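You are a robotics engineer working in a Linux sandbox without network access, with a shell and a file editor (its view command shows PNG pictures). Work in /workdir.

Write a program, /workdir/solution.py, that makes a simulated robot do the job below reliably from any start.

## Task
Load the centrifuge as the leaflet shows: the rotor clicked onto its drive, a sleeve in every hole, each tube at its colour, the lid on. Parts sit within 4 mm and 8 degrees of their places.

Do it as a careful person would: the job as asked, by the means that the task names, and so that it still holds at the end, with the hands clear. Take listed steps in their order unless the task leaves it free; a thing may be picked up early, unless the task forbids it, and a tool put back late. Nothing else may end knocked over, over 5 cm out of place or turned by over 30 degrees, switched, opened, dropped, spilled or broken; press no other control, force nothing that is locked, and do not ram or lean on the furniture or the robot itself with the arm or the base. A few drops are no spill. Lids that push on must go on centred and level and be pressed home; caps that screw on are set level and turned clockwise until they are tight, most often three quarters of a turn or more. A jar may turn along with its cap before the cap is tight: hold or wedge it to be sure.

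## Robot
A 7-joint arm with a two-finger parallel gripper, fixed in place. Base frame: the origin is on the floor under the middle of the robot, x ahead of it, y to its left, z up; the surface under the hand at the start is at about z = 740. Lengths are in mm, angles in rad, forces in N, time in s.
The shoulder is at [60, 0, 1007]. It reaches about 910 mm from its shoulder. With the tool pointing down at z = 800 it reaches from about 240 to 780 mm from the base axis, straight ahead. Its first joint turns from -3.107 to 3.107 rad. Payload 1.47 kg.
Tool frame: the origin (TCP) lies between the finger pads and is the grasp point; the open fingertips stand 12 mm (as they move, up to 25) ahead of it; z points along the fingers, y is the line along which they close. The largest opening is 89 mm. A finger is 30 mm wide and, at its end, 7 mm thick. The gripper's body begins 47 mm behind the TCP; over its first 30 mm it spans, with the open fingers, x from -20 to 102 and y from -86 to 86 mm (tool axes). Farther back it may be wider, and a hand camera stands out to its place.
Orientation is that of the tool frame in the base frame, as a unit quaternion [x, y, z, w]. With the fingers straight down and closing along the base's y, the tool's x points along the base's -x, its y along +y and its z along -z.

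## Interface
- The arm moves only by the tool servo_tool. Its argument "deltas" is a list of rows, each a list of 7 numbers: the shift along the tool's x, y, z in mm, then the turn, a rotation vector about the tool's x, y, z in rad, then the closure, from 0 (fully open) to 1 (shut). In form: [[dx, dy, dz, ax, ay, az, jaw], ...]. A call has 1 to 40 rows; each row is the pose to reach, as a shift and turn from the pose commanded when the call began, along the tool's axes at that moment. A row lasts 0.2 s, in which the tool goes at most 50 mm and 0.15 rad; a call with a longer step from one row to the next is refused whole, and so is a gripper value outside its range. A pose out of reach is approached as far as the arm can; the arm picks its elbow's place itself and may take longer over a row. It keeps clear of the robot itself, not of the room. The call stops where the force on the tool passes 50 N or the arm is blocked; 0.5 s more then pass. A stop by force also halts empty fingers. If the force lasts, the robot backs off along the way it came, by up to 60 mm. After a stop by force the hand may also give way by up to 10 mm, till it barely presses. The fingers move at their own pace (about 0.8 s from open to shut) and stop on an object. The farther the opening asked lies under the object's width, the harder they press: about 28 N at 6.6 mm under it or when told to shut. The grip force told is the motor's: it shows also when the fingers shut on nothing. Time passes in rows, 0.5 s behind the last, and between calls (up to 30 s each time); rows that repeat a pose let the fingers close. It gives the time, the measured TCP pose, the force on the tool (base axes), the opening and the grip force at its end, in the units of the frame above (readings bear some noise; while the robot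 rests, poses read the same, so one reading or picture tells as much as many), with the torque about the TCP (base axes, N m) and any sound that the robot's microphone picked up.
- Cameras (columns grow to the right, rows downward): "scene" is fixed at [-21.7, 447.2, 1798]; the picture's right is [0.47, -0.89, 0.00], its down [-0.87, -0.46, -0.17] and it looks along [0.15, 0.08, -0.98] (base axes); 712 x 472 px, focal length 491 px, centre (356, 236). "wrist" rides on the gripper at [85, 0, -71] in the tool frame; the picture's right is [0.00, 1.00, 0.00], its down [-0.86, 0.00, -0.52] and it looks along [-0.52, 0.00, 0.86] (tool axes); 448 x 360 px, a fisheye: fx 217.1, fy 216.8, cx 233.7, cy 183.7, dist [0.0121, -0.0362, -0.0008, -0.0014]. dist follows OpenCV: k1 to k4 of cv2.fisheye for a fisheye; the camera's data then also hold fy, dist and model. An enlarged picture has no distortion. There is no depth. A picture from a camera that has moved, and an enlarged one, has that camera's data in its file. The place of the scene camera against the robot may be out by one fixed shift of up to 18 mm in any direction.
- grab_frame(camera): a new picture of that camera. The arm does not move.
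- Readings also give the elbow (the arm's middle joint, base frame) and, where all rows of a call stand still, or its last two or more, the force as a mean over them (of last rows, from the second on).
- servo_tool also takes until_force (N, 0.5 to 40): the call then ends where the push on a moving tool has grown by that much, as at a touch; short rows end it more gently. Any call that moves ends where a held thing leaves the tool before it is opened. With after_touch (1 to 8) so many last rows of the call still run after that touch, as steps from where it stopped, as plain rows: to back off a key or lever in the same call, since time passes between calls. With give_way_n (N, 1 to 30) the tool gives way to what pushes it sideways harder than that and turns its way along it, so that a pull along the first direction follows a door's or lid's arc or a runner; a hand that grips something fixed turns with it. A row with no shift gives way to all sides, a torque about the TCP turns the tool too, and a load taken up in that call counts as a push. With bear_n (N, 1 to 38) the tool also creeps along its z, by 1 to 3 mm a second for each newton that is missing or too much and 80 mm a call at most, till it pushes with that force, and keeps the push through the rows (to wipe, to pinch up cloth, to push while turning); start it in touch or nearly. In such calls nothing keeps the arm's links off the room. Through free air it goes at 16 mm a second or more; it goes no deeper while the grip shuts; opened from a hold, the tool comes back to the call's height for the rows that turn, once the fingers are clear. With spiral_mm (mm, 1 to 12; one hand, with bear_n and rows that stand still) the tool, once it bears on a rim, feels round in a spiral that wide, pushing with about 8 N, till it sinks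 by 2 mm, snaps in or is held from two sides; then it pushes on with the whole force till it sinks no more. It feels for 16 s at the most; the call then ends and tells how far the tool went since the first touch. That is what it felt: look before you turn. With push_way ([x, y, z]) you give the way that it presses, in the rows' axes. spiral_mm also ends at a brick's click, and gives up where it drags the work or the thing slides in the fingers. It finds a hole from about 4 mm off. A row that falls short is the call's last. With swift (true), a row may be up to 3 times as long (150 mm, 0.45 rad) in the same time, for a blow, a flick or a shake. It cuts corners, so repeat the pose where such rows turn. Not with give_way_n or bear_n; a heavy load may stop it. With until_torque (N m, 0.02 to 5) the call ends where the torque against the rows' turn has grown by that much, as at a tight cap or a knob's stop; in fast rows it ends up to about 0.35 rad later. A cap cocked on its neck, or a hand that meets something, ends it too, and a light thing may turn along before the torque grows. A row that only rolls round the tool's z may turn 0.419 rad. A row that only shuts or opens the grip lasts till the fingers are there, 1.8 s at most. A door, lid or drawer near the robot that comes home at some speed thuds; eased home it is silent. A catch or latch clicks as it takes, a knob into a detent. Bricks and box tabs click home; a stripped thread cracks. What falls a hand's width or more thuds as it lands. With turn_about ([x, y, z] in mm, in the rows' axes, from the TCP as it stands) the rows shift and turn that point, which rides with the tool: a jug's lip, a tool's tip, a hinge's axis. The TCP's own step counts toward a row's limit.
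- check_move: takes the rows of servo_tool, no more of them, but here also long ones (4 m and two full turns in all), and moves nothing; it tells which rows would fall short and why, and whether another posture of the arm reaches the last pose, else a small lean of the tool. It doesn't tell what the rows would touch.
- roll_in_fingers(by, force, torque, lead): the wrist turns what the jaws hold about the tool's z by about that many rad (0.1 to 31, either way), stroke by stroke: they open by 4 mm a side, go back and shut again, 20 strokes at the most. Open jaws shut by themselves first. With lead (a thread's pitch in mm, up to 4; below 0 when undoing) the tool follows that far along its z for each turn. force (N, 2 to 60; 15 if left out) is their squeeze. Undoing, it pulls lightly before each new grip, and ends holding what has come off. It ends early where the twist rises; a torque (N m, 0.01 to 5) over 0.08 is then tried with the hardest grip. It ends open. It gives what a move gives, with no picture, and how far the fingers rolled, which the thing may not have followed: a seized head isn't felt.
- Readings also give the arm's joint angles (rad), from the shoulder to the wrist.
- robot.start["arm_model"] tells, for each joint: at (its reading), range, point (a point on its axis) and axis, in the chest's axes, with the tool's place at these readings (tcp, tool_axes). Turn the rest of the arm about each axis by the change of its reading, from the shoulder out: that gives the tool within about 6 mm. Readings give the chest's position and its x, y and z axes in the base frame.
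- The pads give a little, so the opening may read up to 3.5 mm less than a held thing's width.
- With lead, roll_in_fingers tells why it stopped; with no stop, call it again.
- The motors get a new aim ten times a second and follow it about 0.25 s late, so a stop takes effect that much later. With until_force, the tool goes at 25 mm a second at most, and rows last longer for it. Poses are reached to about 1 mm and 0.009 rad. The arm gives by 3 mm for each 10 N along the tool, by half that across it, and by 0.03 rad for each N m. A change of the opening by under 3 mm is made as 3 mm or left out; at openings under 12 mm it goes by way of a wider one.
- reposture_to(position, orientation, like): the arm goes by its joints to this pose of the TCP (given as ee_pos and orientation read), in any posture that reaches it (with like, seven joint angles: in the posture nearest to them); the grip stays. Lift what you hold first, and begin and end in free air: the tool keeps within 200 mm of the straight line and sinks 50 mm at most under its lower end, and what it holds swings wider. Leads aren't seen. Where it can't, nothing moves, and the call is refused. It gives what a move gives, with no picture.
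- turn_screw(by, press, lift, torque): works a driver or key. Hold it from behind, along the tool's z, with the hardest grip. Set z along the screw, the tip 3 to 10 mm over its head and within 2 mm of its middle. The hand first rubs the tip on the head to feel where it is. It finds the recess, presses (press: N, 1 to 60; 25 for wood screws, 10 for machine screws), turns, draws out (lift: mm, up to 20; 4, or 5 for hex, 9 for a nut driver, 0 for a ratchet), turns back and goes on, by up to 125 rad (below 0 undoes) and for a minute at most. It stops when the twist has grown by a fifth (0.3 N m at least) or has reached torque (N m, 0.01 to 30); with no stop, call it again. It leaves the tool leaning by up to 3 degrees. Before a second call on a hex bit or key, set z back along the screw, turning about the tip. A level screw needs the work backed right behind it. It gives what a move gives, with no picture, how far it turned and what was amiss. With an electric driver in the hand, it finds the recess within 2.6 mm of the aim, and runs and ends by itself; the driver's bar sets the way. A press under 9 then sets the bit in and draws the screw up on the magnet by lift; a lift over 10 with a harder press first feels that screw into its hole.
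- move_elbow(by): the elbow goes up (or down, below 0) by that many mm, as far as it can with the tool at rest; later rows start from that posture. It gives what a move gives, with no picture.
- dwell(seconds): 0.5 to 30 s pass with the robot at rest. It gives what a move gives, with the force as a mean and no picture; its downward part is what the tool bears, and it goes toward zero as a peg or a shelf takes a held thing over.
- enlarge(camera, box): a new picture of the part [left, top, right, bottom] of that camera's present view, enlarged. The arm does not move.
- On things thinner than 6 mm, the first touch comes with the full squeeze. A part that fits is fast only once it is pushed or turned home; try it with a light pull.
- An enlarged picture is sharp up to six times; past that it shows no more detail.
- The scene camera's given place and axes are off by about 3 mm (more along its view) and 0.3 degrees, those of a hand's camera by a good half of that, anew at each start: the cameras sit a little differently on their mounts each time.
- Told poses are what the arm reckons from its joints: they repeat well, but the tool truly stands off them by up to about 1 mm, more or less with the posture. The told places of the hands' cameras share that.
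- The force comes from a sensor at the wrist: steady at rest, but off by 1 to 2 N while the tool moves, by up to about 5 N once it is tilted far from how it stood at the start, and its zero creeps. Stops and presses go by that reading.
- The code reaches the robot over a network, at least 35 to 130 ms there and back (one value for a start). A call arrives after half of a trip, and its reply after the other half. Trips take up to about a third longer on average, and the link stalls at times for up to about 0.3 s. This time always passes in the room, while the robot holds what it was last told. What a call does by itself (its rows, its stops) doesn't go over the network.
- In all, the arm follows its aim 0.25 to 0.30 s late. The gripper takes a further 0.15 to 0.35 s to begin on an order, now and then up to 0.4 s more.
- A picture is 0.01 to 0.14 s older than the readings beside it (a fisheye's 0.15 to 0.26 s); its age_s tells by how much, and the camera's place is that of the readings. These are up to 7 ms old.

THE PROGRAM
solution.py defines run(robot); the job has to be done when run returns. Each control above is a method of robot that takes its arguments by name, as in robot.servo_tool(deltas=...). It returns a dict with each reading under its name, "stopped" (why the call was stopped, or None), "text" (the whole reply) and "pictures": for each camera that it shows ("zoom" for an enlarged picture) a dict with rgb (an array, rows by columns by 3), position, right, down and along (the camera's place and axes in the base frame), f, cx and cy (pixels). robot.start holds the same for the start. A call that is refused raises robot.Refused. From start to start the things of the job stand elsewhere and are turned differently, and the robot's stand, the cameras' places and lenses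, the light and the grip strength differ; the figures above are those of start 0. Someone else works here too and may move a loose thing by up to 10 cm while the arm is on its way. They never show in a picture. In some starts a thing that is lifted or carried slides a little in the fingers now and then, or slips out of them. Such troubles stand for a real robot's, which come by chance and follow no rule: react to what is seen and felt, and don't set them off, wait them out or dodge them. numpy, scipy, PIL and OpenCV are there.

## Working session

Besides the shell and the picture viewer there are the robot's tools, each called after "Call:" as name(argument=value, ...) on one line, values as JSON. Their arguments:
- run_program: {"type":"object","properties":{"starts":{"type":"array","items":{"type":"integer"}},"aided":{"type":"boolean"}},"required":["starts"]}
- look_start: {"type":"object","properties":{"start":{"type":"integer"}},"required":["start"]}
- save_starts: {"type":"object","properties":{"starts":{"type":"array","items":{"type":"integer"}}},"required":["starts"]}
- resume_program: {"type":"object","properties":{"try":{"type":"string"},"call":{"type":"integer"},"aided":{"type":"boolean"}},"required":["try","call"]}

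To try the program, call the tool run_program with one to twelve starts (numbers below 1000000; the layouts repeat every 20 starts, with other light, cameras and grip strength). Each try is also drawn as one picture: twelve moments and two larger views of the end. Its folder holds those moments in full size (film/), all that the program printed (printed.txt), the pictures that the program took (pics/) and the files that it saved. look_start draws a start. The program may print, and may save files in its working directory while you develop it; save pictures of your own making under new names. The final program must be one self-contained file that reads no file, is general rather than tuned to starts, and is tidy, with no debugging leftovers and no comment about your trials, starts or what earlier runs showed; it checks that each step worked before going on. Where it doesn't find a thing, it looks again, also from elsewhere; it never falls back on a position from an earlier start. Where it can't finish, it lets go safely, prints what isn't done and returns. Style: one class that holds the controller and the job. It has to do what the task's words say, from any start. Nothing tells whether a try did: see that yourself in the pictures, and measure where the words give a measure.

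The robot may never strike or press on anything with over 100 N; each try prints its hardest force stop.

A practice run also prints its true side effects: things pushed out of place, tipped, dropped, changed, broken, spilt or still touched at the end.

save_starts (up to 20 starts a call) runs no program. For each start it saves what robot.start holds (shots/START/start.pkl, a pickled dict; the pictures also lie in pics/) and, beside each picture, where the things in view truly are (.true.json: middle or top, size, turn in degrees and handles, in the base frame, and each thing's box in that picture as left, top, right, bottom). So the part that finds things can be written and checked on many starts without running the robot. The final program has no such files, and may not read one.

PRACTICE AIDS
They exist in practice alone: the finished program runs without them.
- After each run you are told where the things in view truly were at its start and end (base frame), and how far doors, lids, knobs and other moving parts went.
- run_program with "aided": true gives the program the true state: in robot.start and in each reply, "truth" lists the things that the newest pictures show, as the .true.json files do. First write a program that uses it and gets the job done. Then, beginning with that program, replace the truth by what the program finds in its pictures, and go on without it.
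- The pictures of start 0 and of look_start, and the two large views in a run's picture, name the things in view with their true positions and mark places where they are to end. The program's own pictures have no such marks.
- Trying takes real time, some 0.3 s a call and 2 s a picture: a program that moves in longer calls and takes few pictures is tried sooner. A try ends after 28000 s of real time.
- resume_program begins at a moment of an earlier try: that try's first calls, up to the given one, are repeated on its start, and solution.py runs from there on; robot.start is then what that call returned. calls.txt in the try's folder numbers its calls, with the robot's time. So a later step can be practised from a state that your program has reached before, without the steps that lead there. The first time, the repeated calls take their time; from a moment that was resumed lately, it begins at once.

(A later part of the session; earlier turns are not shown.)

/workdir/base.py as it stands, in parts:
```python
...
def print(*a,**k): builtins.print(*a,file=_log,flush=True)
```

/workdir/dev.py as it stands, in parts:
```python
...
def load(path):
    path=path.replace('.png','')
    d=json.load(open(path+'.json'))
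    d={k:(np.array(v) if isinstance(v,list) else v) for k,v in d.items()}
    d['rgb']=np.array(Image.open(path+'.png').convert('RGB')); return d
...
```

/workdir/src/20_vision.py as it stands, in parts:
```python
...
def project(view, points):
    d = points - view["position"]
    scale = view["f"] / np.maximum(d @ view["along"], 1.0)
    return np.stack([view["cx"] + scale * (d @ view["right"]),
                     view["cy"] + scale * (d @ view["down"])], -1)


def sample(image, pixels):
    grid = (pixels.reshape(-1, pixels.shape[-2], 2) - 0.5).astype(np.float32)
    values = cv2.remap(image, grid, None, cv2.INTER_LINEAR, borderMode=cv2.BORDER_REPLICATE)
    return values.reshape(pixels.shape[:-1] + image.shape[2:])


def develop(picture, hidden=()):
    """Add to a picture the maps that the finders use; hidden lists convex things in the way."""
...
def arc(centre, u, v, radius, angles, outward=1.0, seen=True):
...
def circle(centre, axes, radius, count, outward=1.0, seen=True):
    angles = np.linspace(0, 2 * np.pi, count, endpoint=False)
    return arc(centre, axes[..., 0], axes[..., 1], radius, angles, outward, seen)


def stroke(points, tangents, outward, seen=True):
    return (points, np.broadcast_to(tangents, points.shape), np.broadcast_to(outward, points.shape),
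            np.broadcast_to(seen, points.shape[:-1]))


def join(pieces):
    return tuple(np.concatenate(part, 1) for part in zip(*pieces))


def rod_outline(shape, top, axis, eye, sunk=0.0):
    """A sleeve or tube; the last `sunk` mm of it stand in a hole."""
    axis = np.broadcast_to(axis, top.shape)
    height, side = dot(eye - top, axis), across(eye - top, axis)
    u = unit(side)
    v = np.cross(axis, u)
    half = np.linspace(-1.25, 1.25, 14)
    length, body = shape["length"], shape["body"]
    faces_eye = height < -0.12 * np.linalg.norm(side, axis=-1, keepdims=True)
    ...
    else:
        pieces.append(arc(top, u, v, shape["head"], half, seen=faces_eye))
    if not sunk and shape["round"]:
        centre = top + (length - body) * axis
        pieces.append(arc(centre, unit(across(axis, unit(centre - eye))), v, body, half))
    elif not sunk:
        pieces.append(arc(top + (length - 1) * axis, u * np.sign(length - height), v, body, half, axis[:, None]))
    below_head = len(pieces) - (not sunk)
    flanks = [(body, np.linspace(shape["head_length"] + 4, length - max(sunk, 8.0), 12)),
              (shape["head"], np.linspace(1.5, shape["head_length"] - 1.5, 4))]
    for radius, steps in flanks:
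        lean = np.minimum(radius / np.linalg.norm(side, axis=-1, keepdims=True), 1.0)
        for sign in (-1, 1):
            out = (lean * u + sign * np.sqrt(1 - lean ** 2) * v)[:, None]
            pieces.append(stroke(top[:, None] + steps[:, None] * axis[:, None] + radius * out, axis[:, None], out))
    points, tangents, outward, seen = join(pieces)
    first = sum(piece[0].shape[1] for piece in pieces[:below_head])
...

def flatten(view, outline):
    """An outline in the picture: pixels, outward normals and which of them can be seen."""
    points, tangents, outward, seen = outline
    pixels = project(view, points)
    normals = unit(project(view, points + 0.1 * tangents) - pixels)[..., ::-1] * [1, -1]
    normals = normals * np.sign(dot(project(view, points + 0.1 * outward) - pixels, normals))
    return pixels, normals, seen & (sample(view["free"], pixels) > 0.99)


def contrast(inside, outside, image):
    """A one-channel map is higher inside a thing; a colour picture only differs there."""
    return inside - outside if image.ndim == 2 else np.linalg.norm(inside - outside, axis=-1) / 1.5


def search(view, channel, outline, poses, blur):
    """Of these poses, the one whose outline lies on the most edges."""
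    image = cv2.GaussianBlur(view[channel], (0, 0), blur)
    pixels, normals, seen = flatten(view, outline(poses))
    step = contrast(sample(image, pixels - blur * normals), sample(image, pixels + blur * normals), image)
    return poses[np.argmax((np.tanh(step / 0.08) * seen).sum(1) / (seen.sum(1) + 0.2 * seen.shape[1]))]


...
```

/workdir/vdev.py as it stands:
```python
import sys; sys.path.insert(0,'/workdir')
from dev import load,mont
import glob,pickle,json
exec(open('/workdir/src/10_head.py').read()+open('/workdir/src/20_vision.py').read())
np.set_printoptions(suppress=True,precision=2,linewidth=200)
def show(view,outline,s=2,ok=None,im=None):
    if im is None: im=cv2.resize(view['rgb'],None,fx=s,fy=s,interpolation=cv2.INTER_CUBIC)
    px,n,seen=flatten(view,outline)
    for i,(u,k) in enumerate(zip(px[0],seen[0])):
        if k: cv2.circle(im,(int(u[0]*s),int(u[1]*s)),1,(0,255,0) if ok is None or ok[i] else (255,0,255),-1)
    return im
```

View /workdir/tmp/a.png

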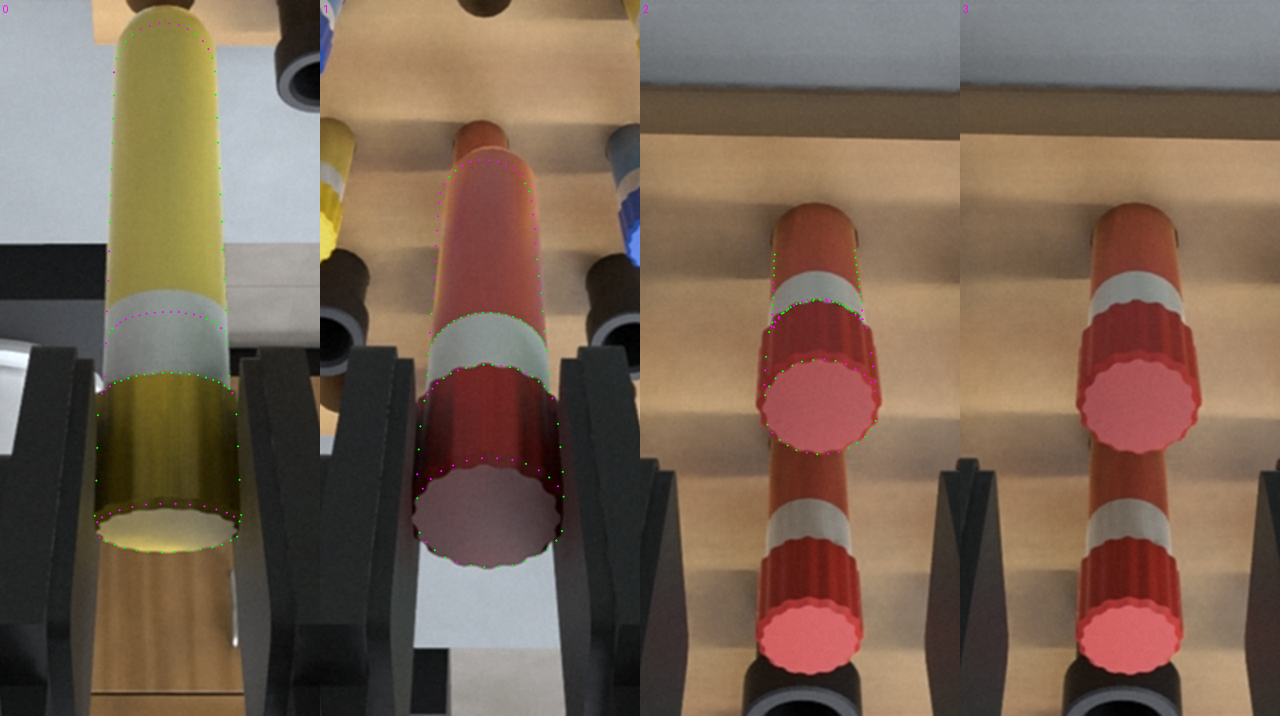

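```bash
cd /workdir
cat > src/10_head.py <<'E'
"""Load a bench centrifuge: the rotor, six sleeves, six tubes by colour, the lid.

Things are found by fitting their known outlines to the edges in enlarged wrist pictures.
A thing's pose is the middle of its top and axes whose z runs from the top to the foot.
Lengths are in mm, angles in rad, forces in N, all in the base frame unless noted.
"""
import cv2
import numpy as np
from scipy.spatial.transform import Rotation

X, Y, Z = np.eye(3)
UP = Z
UPRIGHT = np.diag([1.0, -1.0, -1.0])
TABLE = 740.0
COLOURS = ("red", "yellow", "blue")                      # in the leaflet's order
RODS = ("sleeve",) + COLOURS
HUES = {"red": (-2.0, 15.0), "yellow": (51.0, 13.0), "blue": (220.0, 20.0)}     # middle, half width

BOWL_TOP, BOWL_INNER, BOWL_OUTER = TABLE + 112.0, 90.1, 96.5
KEY_TOP, KEY_HALF = TABLE + 93.0, (5.5, 2.5)             # the flat end of the drive
HOLE_CIRCLE, HOLE_BELOW, HOLE_TILT, RING_RADII = 50.0, 9.0, np.radians(25.0), (12.2, 16.0)
LID_PROFILE = np.array([[95.0, 66.0], [95.0, 64.0], [88.0, 40.0], [80.0, 33.0]])     # radius, depth
RACK_DEPTH = 26.0

# head: the radius that the fingers take; cover: how far down from the top they reach;
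# rest: the height of the top where it stands at first; seat: where it is loaded (for
# sleeves and tubes over the rotor's face); mouth: where their foot enters.
SLEEVE = dict(length=62.0, head=13.0, head_length=12.0, body=10.5, cover=13.5, rest=TABLE + 64.0,
              seat=12.0, mouth=0.0, bore=8.1, foot=2.5, channel="dark")
TUBE = dict(length=82.0, head=8.8, head_length=15.5, body=7.8, cover=17.0, rest=TABLE + 86.0,
            seat=34.5, mouth=12.0, band=27.5, foot=6.0, channel="colour")
SHAPES = dict(
    sleeve=SLEEVE, red=TUBE, yellow=TUBE, blue=TUBE,
    rotor=dict(length=42.0, head=15.0, body=82.0, cover=16.0, rest=TABLE + 42.0, seat=TABLE + 117.0,
               channel="chroma"),
    lid=dict(length=74.0, head=13.0, body=95.0, cover=18.0, rest=TABLE + 74.0, seat=TABLE + 179.0,
             channel="dark"),
    bowl=dict(length=112.0, body=100.0, rest=BOWL_TOP, channel="bright"),
    key=dict(rest=KEY_TOP, channel="colour"))

FULL_OPENING, FINGER_TIP, FINGER_HALF_WIDTH = 89.0, 24.5, 15.0


# ---------------------------------------------------------------- geometry

def unit(v):
    v = np.asarray(v, float)
    return v / np.maximum(np.linalg.norm(v, axis=-1, keepdims=True), 1e-9)


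def dot(a, b):
    return np.sum(a * b, axis=-1, keepdims=True)


def across(v, axis):
    """The part of v that is square to a unit axis."""
    return v - dot(v, axis) * axis


def heading(angle):
    angle = np.asarray(angle, float)
    return np.stack([np.cos(angle), np.sin(angle), np.zeros_like(angle)], -1)


def bearing(v):
    return np.arctan2(v[..., 1], v[..., 0])


def apart(a, b):
    """Distance seen from above."""
    return np.linalg.norm((a - b)[..., :2], axis=-1)


def at_height(point, z):
    return np.array([point[0], point[1], z])


def turn(vector):
    vector = np.array(vector, float)
    return Rotation.from_rotvec(vector.reshape(-1, 3)).as_matrix().reshape(vector.shape + (3,))


def turn_vector(matrix):
    return Rotation.from_matrix(matrix).as_rotvec()


def angle_between(a, b):
    return float(np.arccos(np.clip(a @ b, -1, 1)))


def frame(z, x):
    """Axes with this z, and x as near to the given one as it can be."""
    z = unit(z)
    x = unit(across(x, z))
    return np.stack(np.broadcast_arrays(x, np.cross(z, x), z), -1)


def lattice(*axes):
    return np.stack(np.meshgrid(*axes, indexing="ij"), -1).reshape(-1, len(axes)).astype(float)


def span(half, step):
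    return np.linspace(-half, half, 2 * round(half / step) + 1)


def thing(kind, top, axes=UPRIGHT, sunk=0.0):
    """sunk: how much of its length is hidden in a hole."""
    return dict(kind=kind, top=np.array(top, float), axes=np.array(axes, float), sunk=sunk)


def hole_frame(top, axes, index):
    """A hole of a rotor at this pose: its middle in the face, and axes whose z points into it."""
    out = heading(index * np.pi / 3)
    into = out * np.sin(HOLE_TILT) + Z * np.cos(HOLE_TILT)
    return top + axes @ (out * HOLE_CIRCLE + Z * HOLE_BELOW), axes @ frame(into, out)


def cylinders(part):
    """A thing as solid cylinders: (top, axis, length, radius)."""
    shape, top, axis = SHAPES[part["kind"]], part["top"], part["axes"][:, 2]
    if part["kind"] in RODS:
        return [(top, axis, shape["head_length"], shape["head"]),
                (top, axis, shape["length"] - part["sunk"], shape["body"])]
    if part["kind"] == "rotor":
        faces = [hole_frame(top, part["axes"], index) for index in range(6)]
        return [(top, axis, shape["length"], shape["head"])] + [(at, hole[:, 2], 12.0, 33.0) for at, hole in faces]
    if part["kind"] == "lid":
        return [(top, axis, 22.0, shape["head"]), (top + 21.0 * axis, axis, 53.0, 40.0),
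                (top + 26.0 * axis, axis, 48.0, shape["body"])]
    return [(top, axis, shape["length"], shape["body"])]


def gap_to(points, cylinder):
    top, axis, length, radius = cylinder
    depth = (points - top) @ axis
    side = np.sqrt(np.maximum(dot(points - top, points - top)[..., 0] - depth ** 2, 0)) - radius
    end = np.abs(depth - length / 2) - length / 2
    return np.hypot(np.maximum(side, 0), np.maximum(end, 0)) + np.minimum(np.maximum(side, end), 0)


def hull_of(cylinder, margin):
    top, axis, length, radius = cylinder
    ring = heading(np.linspace(0, 2 * np.pi, 16)) @ frame(axis, [0.6, 0.7, 0.1]).T * (radius + margin)
    return np.vstack([top + ring - margin * axis, top + ring + length * axis])


def finger_tip(opening):
    """The fingers swing on 55 mm links, so their tips draw back as they open."""
    return FINGER_TIP - 55.0 + np.sqrt(55.0 ** 2 - (opening / 2 - 9.0) ** 2)


def hand_points(opening):
    """Points on the hand in the tool frame, and how much more room than a fingertip each needs."""
    pad, tip, width = opening / 2, finger_tip(opening), span(FINGER_HALF_WIDTH, 5.0)
    groups = [(lattice(width, [pad, pad + 7.0], tip - np.arange(0, 19, 6)), 0.0),
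              (lattice(width, [pad + 11.5], tip - np.arange(18, 43, 6)), 0.0),
              (lattice(width[::2], [pad + 17.0], [tip - 47.0]), 2.0),
              (lattice(width[::2], [pad + 29.0], [tip - 58.0]), 4.0),
              (lattice([-20, 0, 20], [0, 25, 50, pad + 42.0], [-47.0, -77.0]), 6.0),
              (lattice([45, 70, 86, 102], [0, 18], [-47.0, -77.0]), 6.0),
              (lattice([0], [0], [-130.0, -190.0, -250.0]), 75.0)]
    points = np.vstack([group * [1, side, 1] for group, _ in groups for side in (-1, 1)])
    return points, np.concatenate([np.full(2 * len(group), room) for group, room in groups])


def hand_hulls(opening):
    """Convex pieces of the hand that hide things from its camera, in the tool frame."""
    pad, tip = opening / 2, finger_tip(opening)
    width = [-FINGER_HALF_WIDTH - 1, FINGER_HALF_WIDTH + 1]
    pieces = [lattice(width, [pad - 0.8, pad + 8.5], [tip + 1.0, tip - 45.0]),
              lattice(width, [pad, pad + 13.0], [tip - 16.0, tip - 45.0]),
              np.vstack([lattice(width, [pad, pad + 19.0], [tip - 39.0]), lattice(width, [8.0, pad + 55.0], [-55.0])]),
              lattice([-25.0, 25.0], [0.0, 50.0], [-44.0, -60.0])]
    return [piece * [1, side, 1] for piece in pieces for side in (-1, 1)]


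E
python3 - <<'E'
s=open('src/20_vision.py').read()
a=s.index('def rod_outline'); b=s.index('def flatten')
new='''def rod_outline(part, top, axis, eye):
    shape, sunk = SHAPES[part["kind"]], part["sunk"]
    length, head, body, foot = shape["length"], shape["head"], shape["body"], shape["foot"]
    depth, side = dot(eye - top, axis), across(eye - top, axis)
    distance, u = np.linalg.norm(side, axis=-1, keepdims=True), unit(side)
    v = np.cross(axis, u)
    half = np.linspace(-1.25, 1.25, 14)
    pieces = [arc(top + 0.4 * axis, u * np.sign(depth), v, head, half, -axis[:, None])]
    if "bore" in shape:
        pieces.append(circle(top, np.stack([u, v], -1), shape["bore"], 20, seen=depth < -0.15 * distance))
    lower = []
    if "band" in shape:
        lower += [arc(top + level * axis, u, v, radius, half, seen=level < length - sunk)
                  for level, radius in ((shape["head_length"], head), (shape["band"], body))]
    end = top + (length - foot) * axis
    points, tangents, _, _ = arc(end, u * np.sign(length - depth), v, body - foot, half)
    sight = unit(points - eye)
    out = unit(np.cross(sight, tangents))
    out = out * np.sign(dot(out, axis[:, None]))
    lower.append(stroke(points + foot * out, tangents, out, not sunk))
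    for radius, steps in ((body, np.linspace(shape["head_length"] + 4, length - max(sunk, 8.0), 12)),
                          (head, np.linspace(1.5, shape["head_length"] - 1.5, 4))):
        lean = np.minimum(radius / distance, 1.0)
        for sign in (-1, 1):
            out = (lean * u + sign * np.sqrt(1 - lean ** 2) * v)[:, None]
            lower.append(stroke(top[:, None] + steps[:, None] * axis[:, None] + radius * out, axis[:, None], out,
                                (steps <= length - sunk) & (steps[-1] > steps[0])))
    points, tangents, outward, seen = join(lower)
    level = dot(points - top[:, None], axis[:, None])
    for rim in (0.0, shape["head_length"]):                  # what the head hides
        share = (level - rim) / np.maximum(level - depth[:, None], 1e-6)
        miss = np.linalg.norm(across(points + share * (eye - points) - top[:, None], axis[:, None]), axis=-1)
        seen = seen & ((miss > head + 0.2) | (share[..., 0] <= 1e-6) | (share[..., 0] >= 1))
    return join(pieces + [(points, tangents, outward, seen)])


def rotor_outline(top, axes):
    holes = [hole_frame(top, axes, index) for index in range(6)]
    return join([circle(middle, hole, radius, 20, outward) for middle, hole in holes
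                 for radius, outward in zip(RING_RADII, (-1.0, 1.0))])


def lid_outline(top, axes, eye):
    """The knob's top, and the dome where the sight grazes it."""
    _, tangents, outward, _ = circle(top, axes, 1.0, 90)
    axis, (radii, depths) = axes[:, None, :, 2], LID_PROFILE.T
    slopes = (radii - dot((eye - top)[:, None], outward)) / (depths - dot((eye - top)[:, None], axis))
    widest = slopes.argmax(-1)[..., None]
    dome = top[:, None] + radii[widest] * outward + depths[widest] * axis
    knob = circle(top, axes, SHAPES["lid"]["head"], 36)
    in_front = dot(knob[2], unit(eye - top)[:, None])[..., 0] > 0.1
    return join([stroke(dome, tangents, outward), stroke(*knob[:3], ~in_front)])


def key_outline(top, axes):
    pieces = []
    for along, other in ((0, 1), (1, 0)):
        steps = np.linspace(-0.8, 0.8, round(3 * KEY_HALF[along]))[:, None] * KEY_HALF[along]
        for sign in (-1, 1):
            tangent, out = axes[:, None, :, along], sign * axes[:, None, :, other]
            pieces.append(stroke(top[:, None] + steps * tangent + KEY_HALF[other] * out, tangent, out))
    return join(pieces)


def outline_of(part, eye, changes, basis):
    """A thing's outline after each of these changes: a shift and a turn about its top, along basis."""
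    top = part["top"] + changes[:, :3] @ basis.T
    axes = turn(changes[:, 3:] @ basis.T) @ part["axes"]
    if part["kind"] in RODS:
        return rod_outline(part, top, axes[..., 2], eye)
    if part["kind"] == "bowl":
        return join([circle(top, axes, BOWL_OUTER, 90), circle(top, axes, BOWL_INNER, 90, outward=-1.0)])
    if part["kind"] == "lid":
        return lid_outline(top, axes, eye)
    return rotor_outline(top, axes) if part["kind"] == "rotor" else key_outline(top, axes)


def changed(part, change, basis):
    return dict(part, top=part["top"] + basis @ change[:3], axes=turn(basis @ change[3:]) @ part["axes"])


'''
s=s[:a]+new+s[b:]
a=s.index('def search')
s=s[:a]+'''def search(view, part, changes, blur, basis=np.eye(3)):
    """The thing after that one of these changes which lays its outline on the most edges."""
    image = cv2.GaussianBlur(view[SHAPES[part["kind"]]["channel"]], (0, 0), blur)
    pixels, normals, seen = flatten(view, outline_of(part, view["position"], changes, basis))
    step = contrast(sample(image, pixels - blur * normals), sample(image, pixels + blur * normals), image)
    merit = (np.tanh(step / 0.08) * seen).sum(1) / (seen.sum(1) + 0.2 * seen.shape[1])
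    return changed(part, changes[merit.argmax()], basis)


def fit(view, part, spread, reach=5.0, basis=np.eye(3), start=None):
    """Lay a thing's outline on the edges within reach (pixels), held to its pose by spread.

    The result's "support" is the share of the outline in view that lies on an edge.
    """
    image, spread = view[SHAPES[part["kind"]]["channel"]], np.maximum(spread, 1e-4)
    change, nudge = np.zeros(6), np.array([1e-2] * 3 + [1e-4] * 3)
    if start is not None:
        change = np.r_[(start["top"] - part["top"]) @ basis, turn_vector(start["axes"] @ part["axes"].T) @ basis]
    for reach in np.maximum(reach * 0.65 ** np.arange(6), 2.0):
        nearby = np.vstack([change, change + np.diag(nudge)])
        pixels, normals, seen = flatten(view, outline_of(part, view["position"], nearby, basis))
        slope = dot(pixels[1:] - pixels[0], normals[0])[..., 0].T / nudge
        offsets = np.arange(-reach - 1, reach + 1.01, 0.25)
        profile = sample(image, pixels[0, :, None] + offsets[:, None] * normals[0, :, None])
        step, offsets = contrast(profile[:, :-6], profile[:, 6:], image), offsets[3:-3]
        peaks = np.zeros(step.shape, bool)
        peaks[:, 1:-1] = (step[:, 1:-1] >= step[:, :-2]) & (step[:, 1:-1] > step[:, 2:])
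        merit = peaks * np.tanh(step / 0.05) * np.exp(-0.5 * (offsets / reach) ** 2)
        best = np.clip(merit.argmax(1), 1, len(offsets) - 2)
        before, peak, after = (step[np.arange(len(best)), best + k] for k in (-1, 0, 1))
        shift = offsets[best] + 0.125 * np.clip((after - before) / (2 * peak - before - after + 1e-9), -1, 1)
        found = seen[0] & (merit.max(1) > 0) & (peak > 0.012) & (np.abs(slope[:, :3]).max(1) < 50)
        move = np.zeros(6)
        for _ in range(5):
            weight = found * np.tanh(np.abs(peak) / 0.04) / (1 + ((shift - slope @ move) / (0.35 * reach)) ** 2)
            move = np.linalg.solve(slope.T @ (weight[:, None] * slope) + np.diag(spread ** -2),
                                   slope.T @ (weight * shift) - change / spread ** 2)
        change = change + move
    scale = view["f"] / np.linalg.norm(part["top"] - view["position"])
    on_edge = found & (np.abs(shift - slope @ move) < max(0.9, 0.4 * scale))
    return dict(changed(part, change, basis), support=on_edge.sum() / max(seen[0].sum(), 0.22 * len(found)))


def paint(view, channel, points):
    """A map's values at those of the points that are in view; None if they are too few."""
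    pixels = project(view, points)[None]
    free = sample(view["free"], pixels)[0] > 0.99
    return sample(view[channel], pixels)[0][free] if free.mean() > 0.3 else None


def face_points(part, radii):
    rings = np.vstack([radius * heading(np.linspace(0, 2 * np.pi, 12, endpoint=False)) for radius in radii])
    return part["top"] + rings @ part["axes"].T


def has_its_top(view, part):
    """A sleeve's top is a dull dark ring round a darker bore; a tube's has its colour."""
    if part["kind"] != "sleeve":
        cap = paint(view, part["kind"], face_points(part, (2.0, 4.5, 6.5)))
        return cap is not None and cap.mean() > 0.7
    ring = paint(view, "colour", face_points(part, (10.0, 11.0)))
    bore = paint(view, "bright", face_points(part, (2.0, 5.0)))
    if ring is None or bore is None:
        return False
    level = np.median(ring.mean(1))
    return (np.percentile(ring.mean(1), 85) < 0.85 * view["grey"] and np.median(bore) < 0.72 * level
            and np.median(np.ptp(ring, axis=1)) < 0.03 + 0.25 * level)


def footprint(view, pitch):
    """A level grid over the part of the table that the picture shows."""
    rows, columns = view["free"].shape
    corners = lattice([-view["cx"], columns - view["cx"]], [-view["cy"], rows - view["cy"]]) / view["f"]
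    rays = view["along"] + corners @ np.array([view["right"], view["down"]])
    rays = rays[:, :2] / np.maximum(-rays[:, 2:], 0.3)
    ends = view["position"][:2] + np.vstack([rays * (view["position"][2] - z) for z in (TABLE, BOWL_TOP)])
    middle = np.median(ends, axis=0)
    low, high = np.maximum(ends.min(0), middle - 350 * pitch), np.minimum(ends.max(0), middle + 350 * pitch)
    xs, ys = (np.arange(a, b, pitch) for a, b in zip(low, high))
    return lattice(xs, ys, [0.0]).reshape(len(xs), len(ys), 3)


def from_above(view, channel, grid, z):
    """A map as seen straight from above at one height, and where it is in view."""
    pixels = project(view, grid + z * UP)
    return sample(view[channel], pixels), sample(view["free"], pixels)


def roundness(view, channel, grid, z, radius):
    """For each place, the share of a circle round it on which the map rises inward."""
    plane, free = from_above(view, channel, grid, z)
    pitch = grid[1, 0, 0] - grid[0, 0, 0]
    slopes = np.gradient(cv2.GaussianBlur(plane, (0, 0), 0.8))
    size = np.hypot(*slopes) + 0.012
    reach = np.arange(-int(radius / pitch) - 3, int(radius / pitch) + 4)
    offsets = np.meshgrid(reach, reach, indexing="ij")
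    distance = np.hypot(*offsets) + 1e-6
    ring = np.exp(-0.5 * ((distance - radius / pitch) / 0.8) ** 2)
    return sum(cv2.filter2D(slope * free / size, -1, -ring * offset / distance / ring.sum(),
                            borderType=cv2.BORDER_CONSTANT) for slope, offset in zip(slopes, offsets))


def peaks_of(score, grid, least, count):
    tops = np.argwhere((score >= cv2.dilate(score, np.ones((11, 11), np.uint8))) & (score > least))
    return [grid[i, j] for i, j in sorted(tops, key=lambda ij: -score[ij[0], ij[1]])[:count]]


def find_round(view, kind):
    """The bowl, or the rotor or lid where it stands on the table; None if it is not in the picture."""
    shape, grid = SHAPES[kind], footprint(view, 2.0)
    if kind == "bowl":
        score = (roundness(view, "dark", grid, BOWL_TOP, BOWL_INNER)
                 + roundness(view, "bright", grid, BOWL_TOP, BOWL_OUTER)) / 2
    else:
        score = roundness(view, "dark", grid, shape["rest"], shape["head"])
    found = []
    for place in peaks_of(score, grid, 0.18, 25):
        part = thing(kind, place + shape["rest"] * UP)
        spins = span(np.pi / 6, 0.04) if kind == "rotor" else [0]
        part = search(view, part, lattice(span(4, 2), span(4, 2), [0], [0], [0], spins), 1.5)
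        found.append(fit(view, part, [4, 4, 2, 0, 0, 0.05 * (kind == "rotor")], 4.0))
    best = max(found, key=lambda part: part["support"], default=None)
    return best if best is not None and best["support"] > 0.6 else None


def find_standing(view, kinds):
    """Sleeves and tubes that stand upright, on the table or in the rack."""
    grid, found = footprint(view, 1.0), []
    for kind in kinds:
        shape = SHAPES[kind]
        if kind == "sleeve":
            score = (roundness(view, "dark", grid, shape["rest"], shape["bore"])
                     + roundness(view, "dark", grid, shape["rest"], shape["head"])) / 2
        else:
            plane, free = from_above(view, kind, grid, shape["rest"])
            score = roundness(view, kind, grid, shape["rest"], shape["head"]) * cv2.blur(plane * free, (11, 11))
        for place in peaks_of(score.astype(np.float32), grid, 0.2, 14):
            part = thing(kind, place + shape["rest"] * UP, sunk=RACK_DEPTH)
            part = search(view, part, lattice(span(3, 1), span(3, 1), [0], [0], [0], [0]), 1.2)
            part = fit(view, part, [3, 3, 1.5 if kind == "sleeve" else 0.5, 0, 0, 0], 4.0)
            if part["support"] > 0.45 and has_its_top(view, part):
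                found.append(part)
    return distinct(found)


def distinct(parts):
    """Of sightings of one thing, the best."""
    kept = []
    for part in sorted(parts, key=lambda part: -part["support"]):
        if all(apart(middle_of(part), middle_of(other)) > 14.0 for other in kept):
            kept.append(part)
    return kept


def middle_of(part):
    return part["top"] + part["axes"][:, 2] * SHAPES[part["kind"]]["length"] / 2


def with_bar_along_x(view, rotor):
    """The white bar on the knob shows how the rotor's slot lies."""
    options = [dict(rotor, axes=rotor["axes"] @ turn(Z * index * np.pi / 3)) for index in range(3)]
    steps = np.array([-8.0, -6.5, -5.0, 5.0, 6.5, 8.0])[:, None]
    return max(options, key=lambda option: sample(
        view["bright"], project(view, option["top"] + steps * option["axes"][:, 0])[None]).mean())


def ring_colours(view, rotor):
    """Each hole's colour; opposite holes share one."""
    votes = np.zeros((3, len(COLOURS)))
    for index in range(6):
        ring = face_points(thing("rotor", *hole_frame(rotor["top"], rotor["axes"], index)), [np.mean(RING_RADII)])
        votes[index % 3] += [sample(view[name], project(view, ring)[None]).mean() for name in COLOURS]
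    return [COLOURS[votes[index % 3].argmax()] for index in range(6)]


'''
open('src/20_vision.py','w').write(s)
E
cat > tmp/fit6.py <<'E'
exec(open('/workdir/vdev.py').read())
from scipy.optimize import least_squares
L=lambda r,n:develop(load(f'runs/{r}_start13/pics/{n:03d}_zoom'))
# lid silhouette: extract by radial search and print implied profile lines
for r,n,g in (('003',14,[575,291,814]),('003',16,[575,291,814]),('009',127,[546,292,814]),('009',133,[546,292,814]),('009',150,[447,74,919])):
    v=L(r,n)
    best=[]
    for r1,h1 in [(88,h) for h in range(30,46,2)]+[(86,h) for h in range(30,46,2)]+[(84,h) for h in range(28,40,2)]:
        LID_PROFILE=np.array([[95.,66],[95,64],[r1,h1]])
        p=fit(v,thing('lid',g),[3,3,.7,0,0,0],6)
        best.append((round(p['support'],2),r1,h1,p['top'].round(1).tolist()))
    print(n,sorted(best)[::-1][:4])
E
python3 tmp/fit6.py
```

```text
14 [(np.float64(0.87), 84, 36, [575.8, 291.2, 815.2]), (np.float64(0.84), 84, 38, [575.7, 291.2, 816.2]), (np.float64(0.81), 86, 42, [575.7, 291.2, 815.7]), (np.float64(0.78), 86, 38, [575.8, 291.2, 815.1])]
16 [(np.float64(0.91), 84, 36, [574.8, 291.6, 814.8]), (np.float64(0.86), 86, 38, [574.6, 291.5, 815.2]), (np.float64(0.8), 84, 38, [574.3, 291.4, 815.9]), (np.float64(0.75), 88, 40, [574.5, 291.5, 815.5])]
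127 [(np.float64(0.85), 86, 44, [546.9, 292.0, 817.1]), (np.float64(0.8), 86, 42, [547.2, 291.9, 816.0]), (np.float64(0.8), 84, 38, [547.2, 291.9, 816.0]), (np.float64(0.66), 84, 36, [547.8, 291.6, 814.9])]
133 [(np.float64(0.87), 84, 38, [546.3, 292.2, 816.4]), (np.float64(0.86), 86, 42, [546.2, 292.1, 816.6]), (np.float64(0.86), 86, 40, [546.0, 292.0, 814.9]), (np.float64(0.86), 84, 36, [546.1, 292.1, 814.6])]
150 [(np.float64(0.88), 84, 38, [446.9, 73.2, 921.1]), (np.float64(0.86), 86, 42, [446.9, 73.3, 920.9]), (np.float64(0.81), 88, 44, [446.9, 73.2, 919.1]), (np.float64(0.8), 86, 44, [447.1, 73.3, 922.0])]
```

```bash
cd /workdir; ls; ls src runs; cat src/10_head.py
```

```text
base.py
dev.py
mont.py
pics
runs
shots
solution.py
src
start0
tmp
vdev.py
runs:
002_start17
003_start13
004_start13
005_start13
006_start13
007_start13
008_start13
009_start13

src:
10_head.py
20_vision.py
"""Load a bench centrifuge: the rotor, six sleeves, six tubes by colour, the lid.

Things are found by fitting their known outlines to the edges in enlarged wrist pictures.
A thing's pose is the middle of its top and axes whose z runs from the top to the foot.
Lengths are in mm, angles in rad, forces in N, all in the base frame unless noted.
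"""
import cv2
import numpy as np
from scipy.spatial.transform import Rotation

X, Y, Z = np.eye(3)
UP = Z
UPRIGHT = np.diag([1.0, -1.0, -1.0])
TABLE = 740.0
COLOURS = ("red", "yellow", "blue")                      # in the leaflet's order
RODS = ("sleeve",) + COLOURS
HUES = {"red": (-2.0, 15.0), "yellow": (51.0, 13.0), "blue": (220.0, 20.0)}     # middle, half width

BOWL_TOP, BOWL_INNER, BOWL_OUTER = TABLE + 112.0, 90.1, 96.5
KEY_TOP, KEY_HALF = TABLE + 93.0, (5.5, 2.5)             # the flat end of the drive
HOLE_CIRCLE, HOLE_BELOW, HOLE_TILT, RING_RADII = 50.0, 9.0, np.radians(25.0), (12.2, 16.0)
LID_PROFILE = np.array([[95.0, 66.0], [95.0, 64.0], [88.0, 40.0], [80.0, 33.0]])     # radius, depth
RACK_DEPTH = 26.0

# head: the radius that the fingers take; cover: how far down from the top they reach;
# rest: the height of the top where it stands at first; seat: where it is loaded (for
# sleeves and tubes over the rotor's face); mouth: where their foot enters.
SLEEVE = dict(length=62.0, head=13.0, head_length=12.0, body=10.5, cover=13.5, rest=TABLE + 64.0,
              seat=12.0, mouth=0.0, bore=8.1, foot=2.5, channel="dark")
TUBE = dict(length=82.0, head=8.8, head_length=15.5, body=7.8, cover=17.0, rest=TABLE + 86.0,
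            seat=34.5, mouth=12.0, band=27.5, foot=6.0, channel="colour")
SHAPES = dict(
    sleeve=SLEEVE, red=TUBE, yellow=TUBE, blue=TUBE,
    rotor=dict(length=42.0, head=15.0, body=82.0, cover=16.0, rest=TABLE + 42.0, seat=TABLE + 117.0,
               channel="chroma"),
    lid=dict(length=74.0, head=13.0, body=95.0, cover=18.0, rest=TABLE + 74.0, seat=TABLE + 179.0,
             channel="dark"),
    bowl=dict(length=112.0, body=100.0, rest=BOWL_TOP, channel="bright"),
    key=dict(rest=KEY_TOP, channel="colour"))

FULL_OPENING, FINGER_TIP, FINGER_HALF_WIDTH = 89.0, 24.5, 15.0


# ---------------------------------------------------------------- geometry

def unit(v):
    v = np.asarray(v, float)
    return v / np.maximum(np.linalg.norm(v, axis=-1, keepdims=True), 1e-9)


def dot(a, b):
    return np.sum(a * b, axis=-1, keepdims=True)


def across(v, axis):
    """The part of v that is square to a unit axis."""
    return v - dot(v, axis) * axis


def heading(angle):
    angle = np.asarray(angle, float)
    return np.stack([np.cos(angle), np.sin(angle), np.zeros_like(angle)], -1)


def bearing(v):
    return np.arctan2(v[..., 1], v[..., 0])


def apart(a, b):
    """Distance seen from above."""
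    return np.linalg.norm((a - b)[..., :2], axis=-1)


def at_height(point, z):
    return np.array([point[0], point[1], z])


def turn(vector):
    vector = np.array(vector, float)
    return Rotation.from_rotvec(vector.reshape(-1, 3)).as_matrix().reshape(vector.shape + (3,))


def turn_vector(matrix):
    return Rotation.from_matrix(matrix).as_rotvec()


def angle_between(a, b):
    return float(np.arccos(np.clip(a @ b, -1, 1)))


def frame(z, x):
    """Axes with this z, and x as near to the given one as it can be."""
    z = unit(z)
    x = unit(across(x, z))
    return np.stack(np.broadcast_arrays(x, np.cross(z, x), z), -1)


def lattice(*axes):
    return np.stack(np.meshgrid(*axes, indexing="ij"), -1).reshape(-1, len(axes)).astype(float)


def span(half, step):
    return np.linspace(-half, half, 2 * round(half / step) + 1)


def thing(kind, top, axes=UPRIGHT, sunk=0.0):
    """sunk: how much of its length is hidden in a hole."""
    return dict(kind=kind, top=np.array(top, float), axes=np.array(axes, float), sunk=sunk)


def hole_frame(top, axes, index):
    """A hole of a rotor at this pose: its middle in the face, and axes whose z points into it."""
    out = heading(index * np.pi / 3)
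    into = out * np.sin(HOLE_TILT) + Z * np.cos(HOLE_TILT)
    return top + axes @ (out * HOLE_CIRCLE + Z * HOLE_BELOW), axes @ frame(into, out)


def cylinders(part):
    """A thing as solid cylinders: (top, axis, length, radius)."""
    shape, top, axis = SHAPES[part["kind"]], part["top"], part["axes"][:, 2]
    if part["kind"] in RODS:
        return [(top, axis, shape["head_length"], shape["head"]),
                (top, axis, shape["length"] - part["sunk"], shape["body"])]
    if part["kind"] == "rotor":
        faces = [hole_frame(top, part["axes"], index) for index in range(6)]
        return [(top, axis, shape["length"], shape["head"])] + [(at, hole[:, 2], 12.0, 33.0) for at, hole in faces]
    if part["kind"] == "lid":
        return [(top, axis, 22.0, shape["head"]), (top + 21.0 * axis, axis, 53.0, 40.0),
                (top + 26.0 * axis, axis, 48.0, shape["body"])]
    return [(top, axis, shape["length"], shape["body"])]


def gap_to(points, cylinder):
    top, axis, length, radius = cylinder
    depth = (points - top) @ axis
    side = np.sqrt(np.maximum(dot(points - top, points - top)[..., 0] - depth ** 2, 0)) - radius
    end = np.abs(depth - length / 2) - length / 2
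    return np.hypot(np.maximum(side, 0), np.maximum(end, 0)) + np.minimum(np.maximum(side, end), 0)


def hull_of(cylinder, margin):
    top, axis, length, radius = cylinder
    ring = heading(np.linspace(0, 2 * np.pi, 16)) @ frame(axis, [0.6, 0.7, 0.1]).T * (radius + margin)
    return np.vstack([top + ring - margin * axis, top + ring + length * axis])


def finger_tip(opening):
    """The fingers swing on 55 mm links, so their tips draw back as they open."""
    return FINGER_TIP - 55.0 + np.sqrt(55.0 ** 2 - (opening / 2 - 9.0) ** 2)


def hand_points(opening):
    """Points on the hand in the tool frame, and how much more room than a fingertip each needs."""
    pad, tip, width = opening / 2, finger_tip(opening), span(FINGER_HALF_WIDTH, 5.0)
    groups = [(lattice(width, [pad, pad + 7.0], tip - np.arange(0, 19, 6)), 0.0),
              (lattice(width, [pad + 11.5], tip - np.arange(18, 43, 6)), 0.0),
              (lattice(width[::2], [pad + 17.0], [tip - 47.0]), 2.0),
              (lattice(width[::2], [pad + 29.0], [tip - 58.0]), 4.0),
              (lattice([-20, 0, 20], [0, 25, 50, pad + 42.0], [-47.0, -77.0]), 6.0),
              (lattice([45, 70, 86, 102], [0, 18], [-47.0, -77.0]), 6.0),
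              (lattice([0], [0], [-130.0, -190.0, -250.0]), 75.0)]
    points = np.vstack([group * [1, side, 1] for group, _ in groups for side in (-1, 1)])
    return points, np.concatenate([np.full(2 * len(group), room) for group, room in groups])


def hand_hulls(opening):
    """Convex pieces of the hand that hide things from its camera, in the tool frame."""
    pad, tip = opening / 2, finger_tip(opening)
    width = [-FINGER_HALF_WIDTH - 1, FINGER_HALF_WIDTH + 1]
    pieces = [lattice(width, [pad - 0.8, pad + 8.5], [tip + 1.0, tip - 45.0]),
              lattice(width, [pad, pad + 13.0], [tip - 16.0, tip - 45.0]),
              np.vstack([lattice(width, [pad, pad + 19.0], [tip - 39.0]), lattice(width, [8.0, pad + 55.0], [-55.0])]),
              lattice([-25.0, 25.0], [0.0, 50.0], [-44.0, -60.0])]
    return [piece * [1, side, 1] for piece in pieces for side in (-1, 1)]
```

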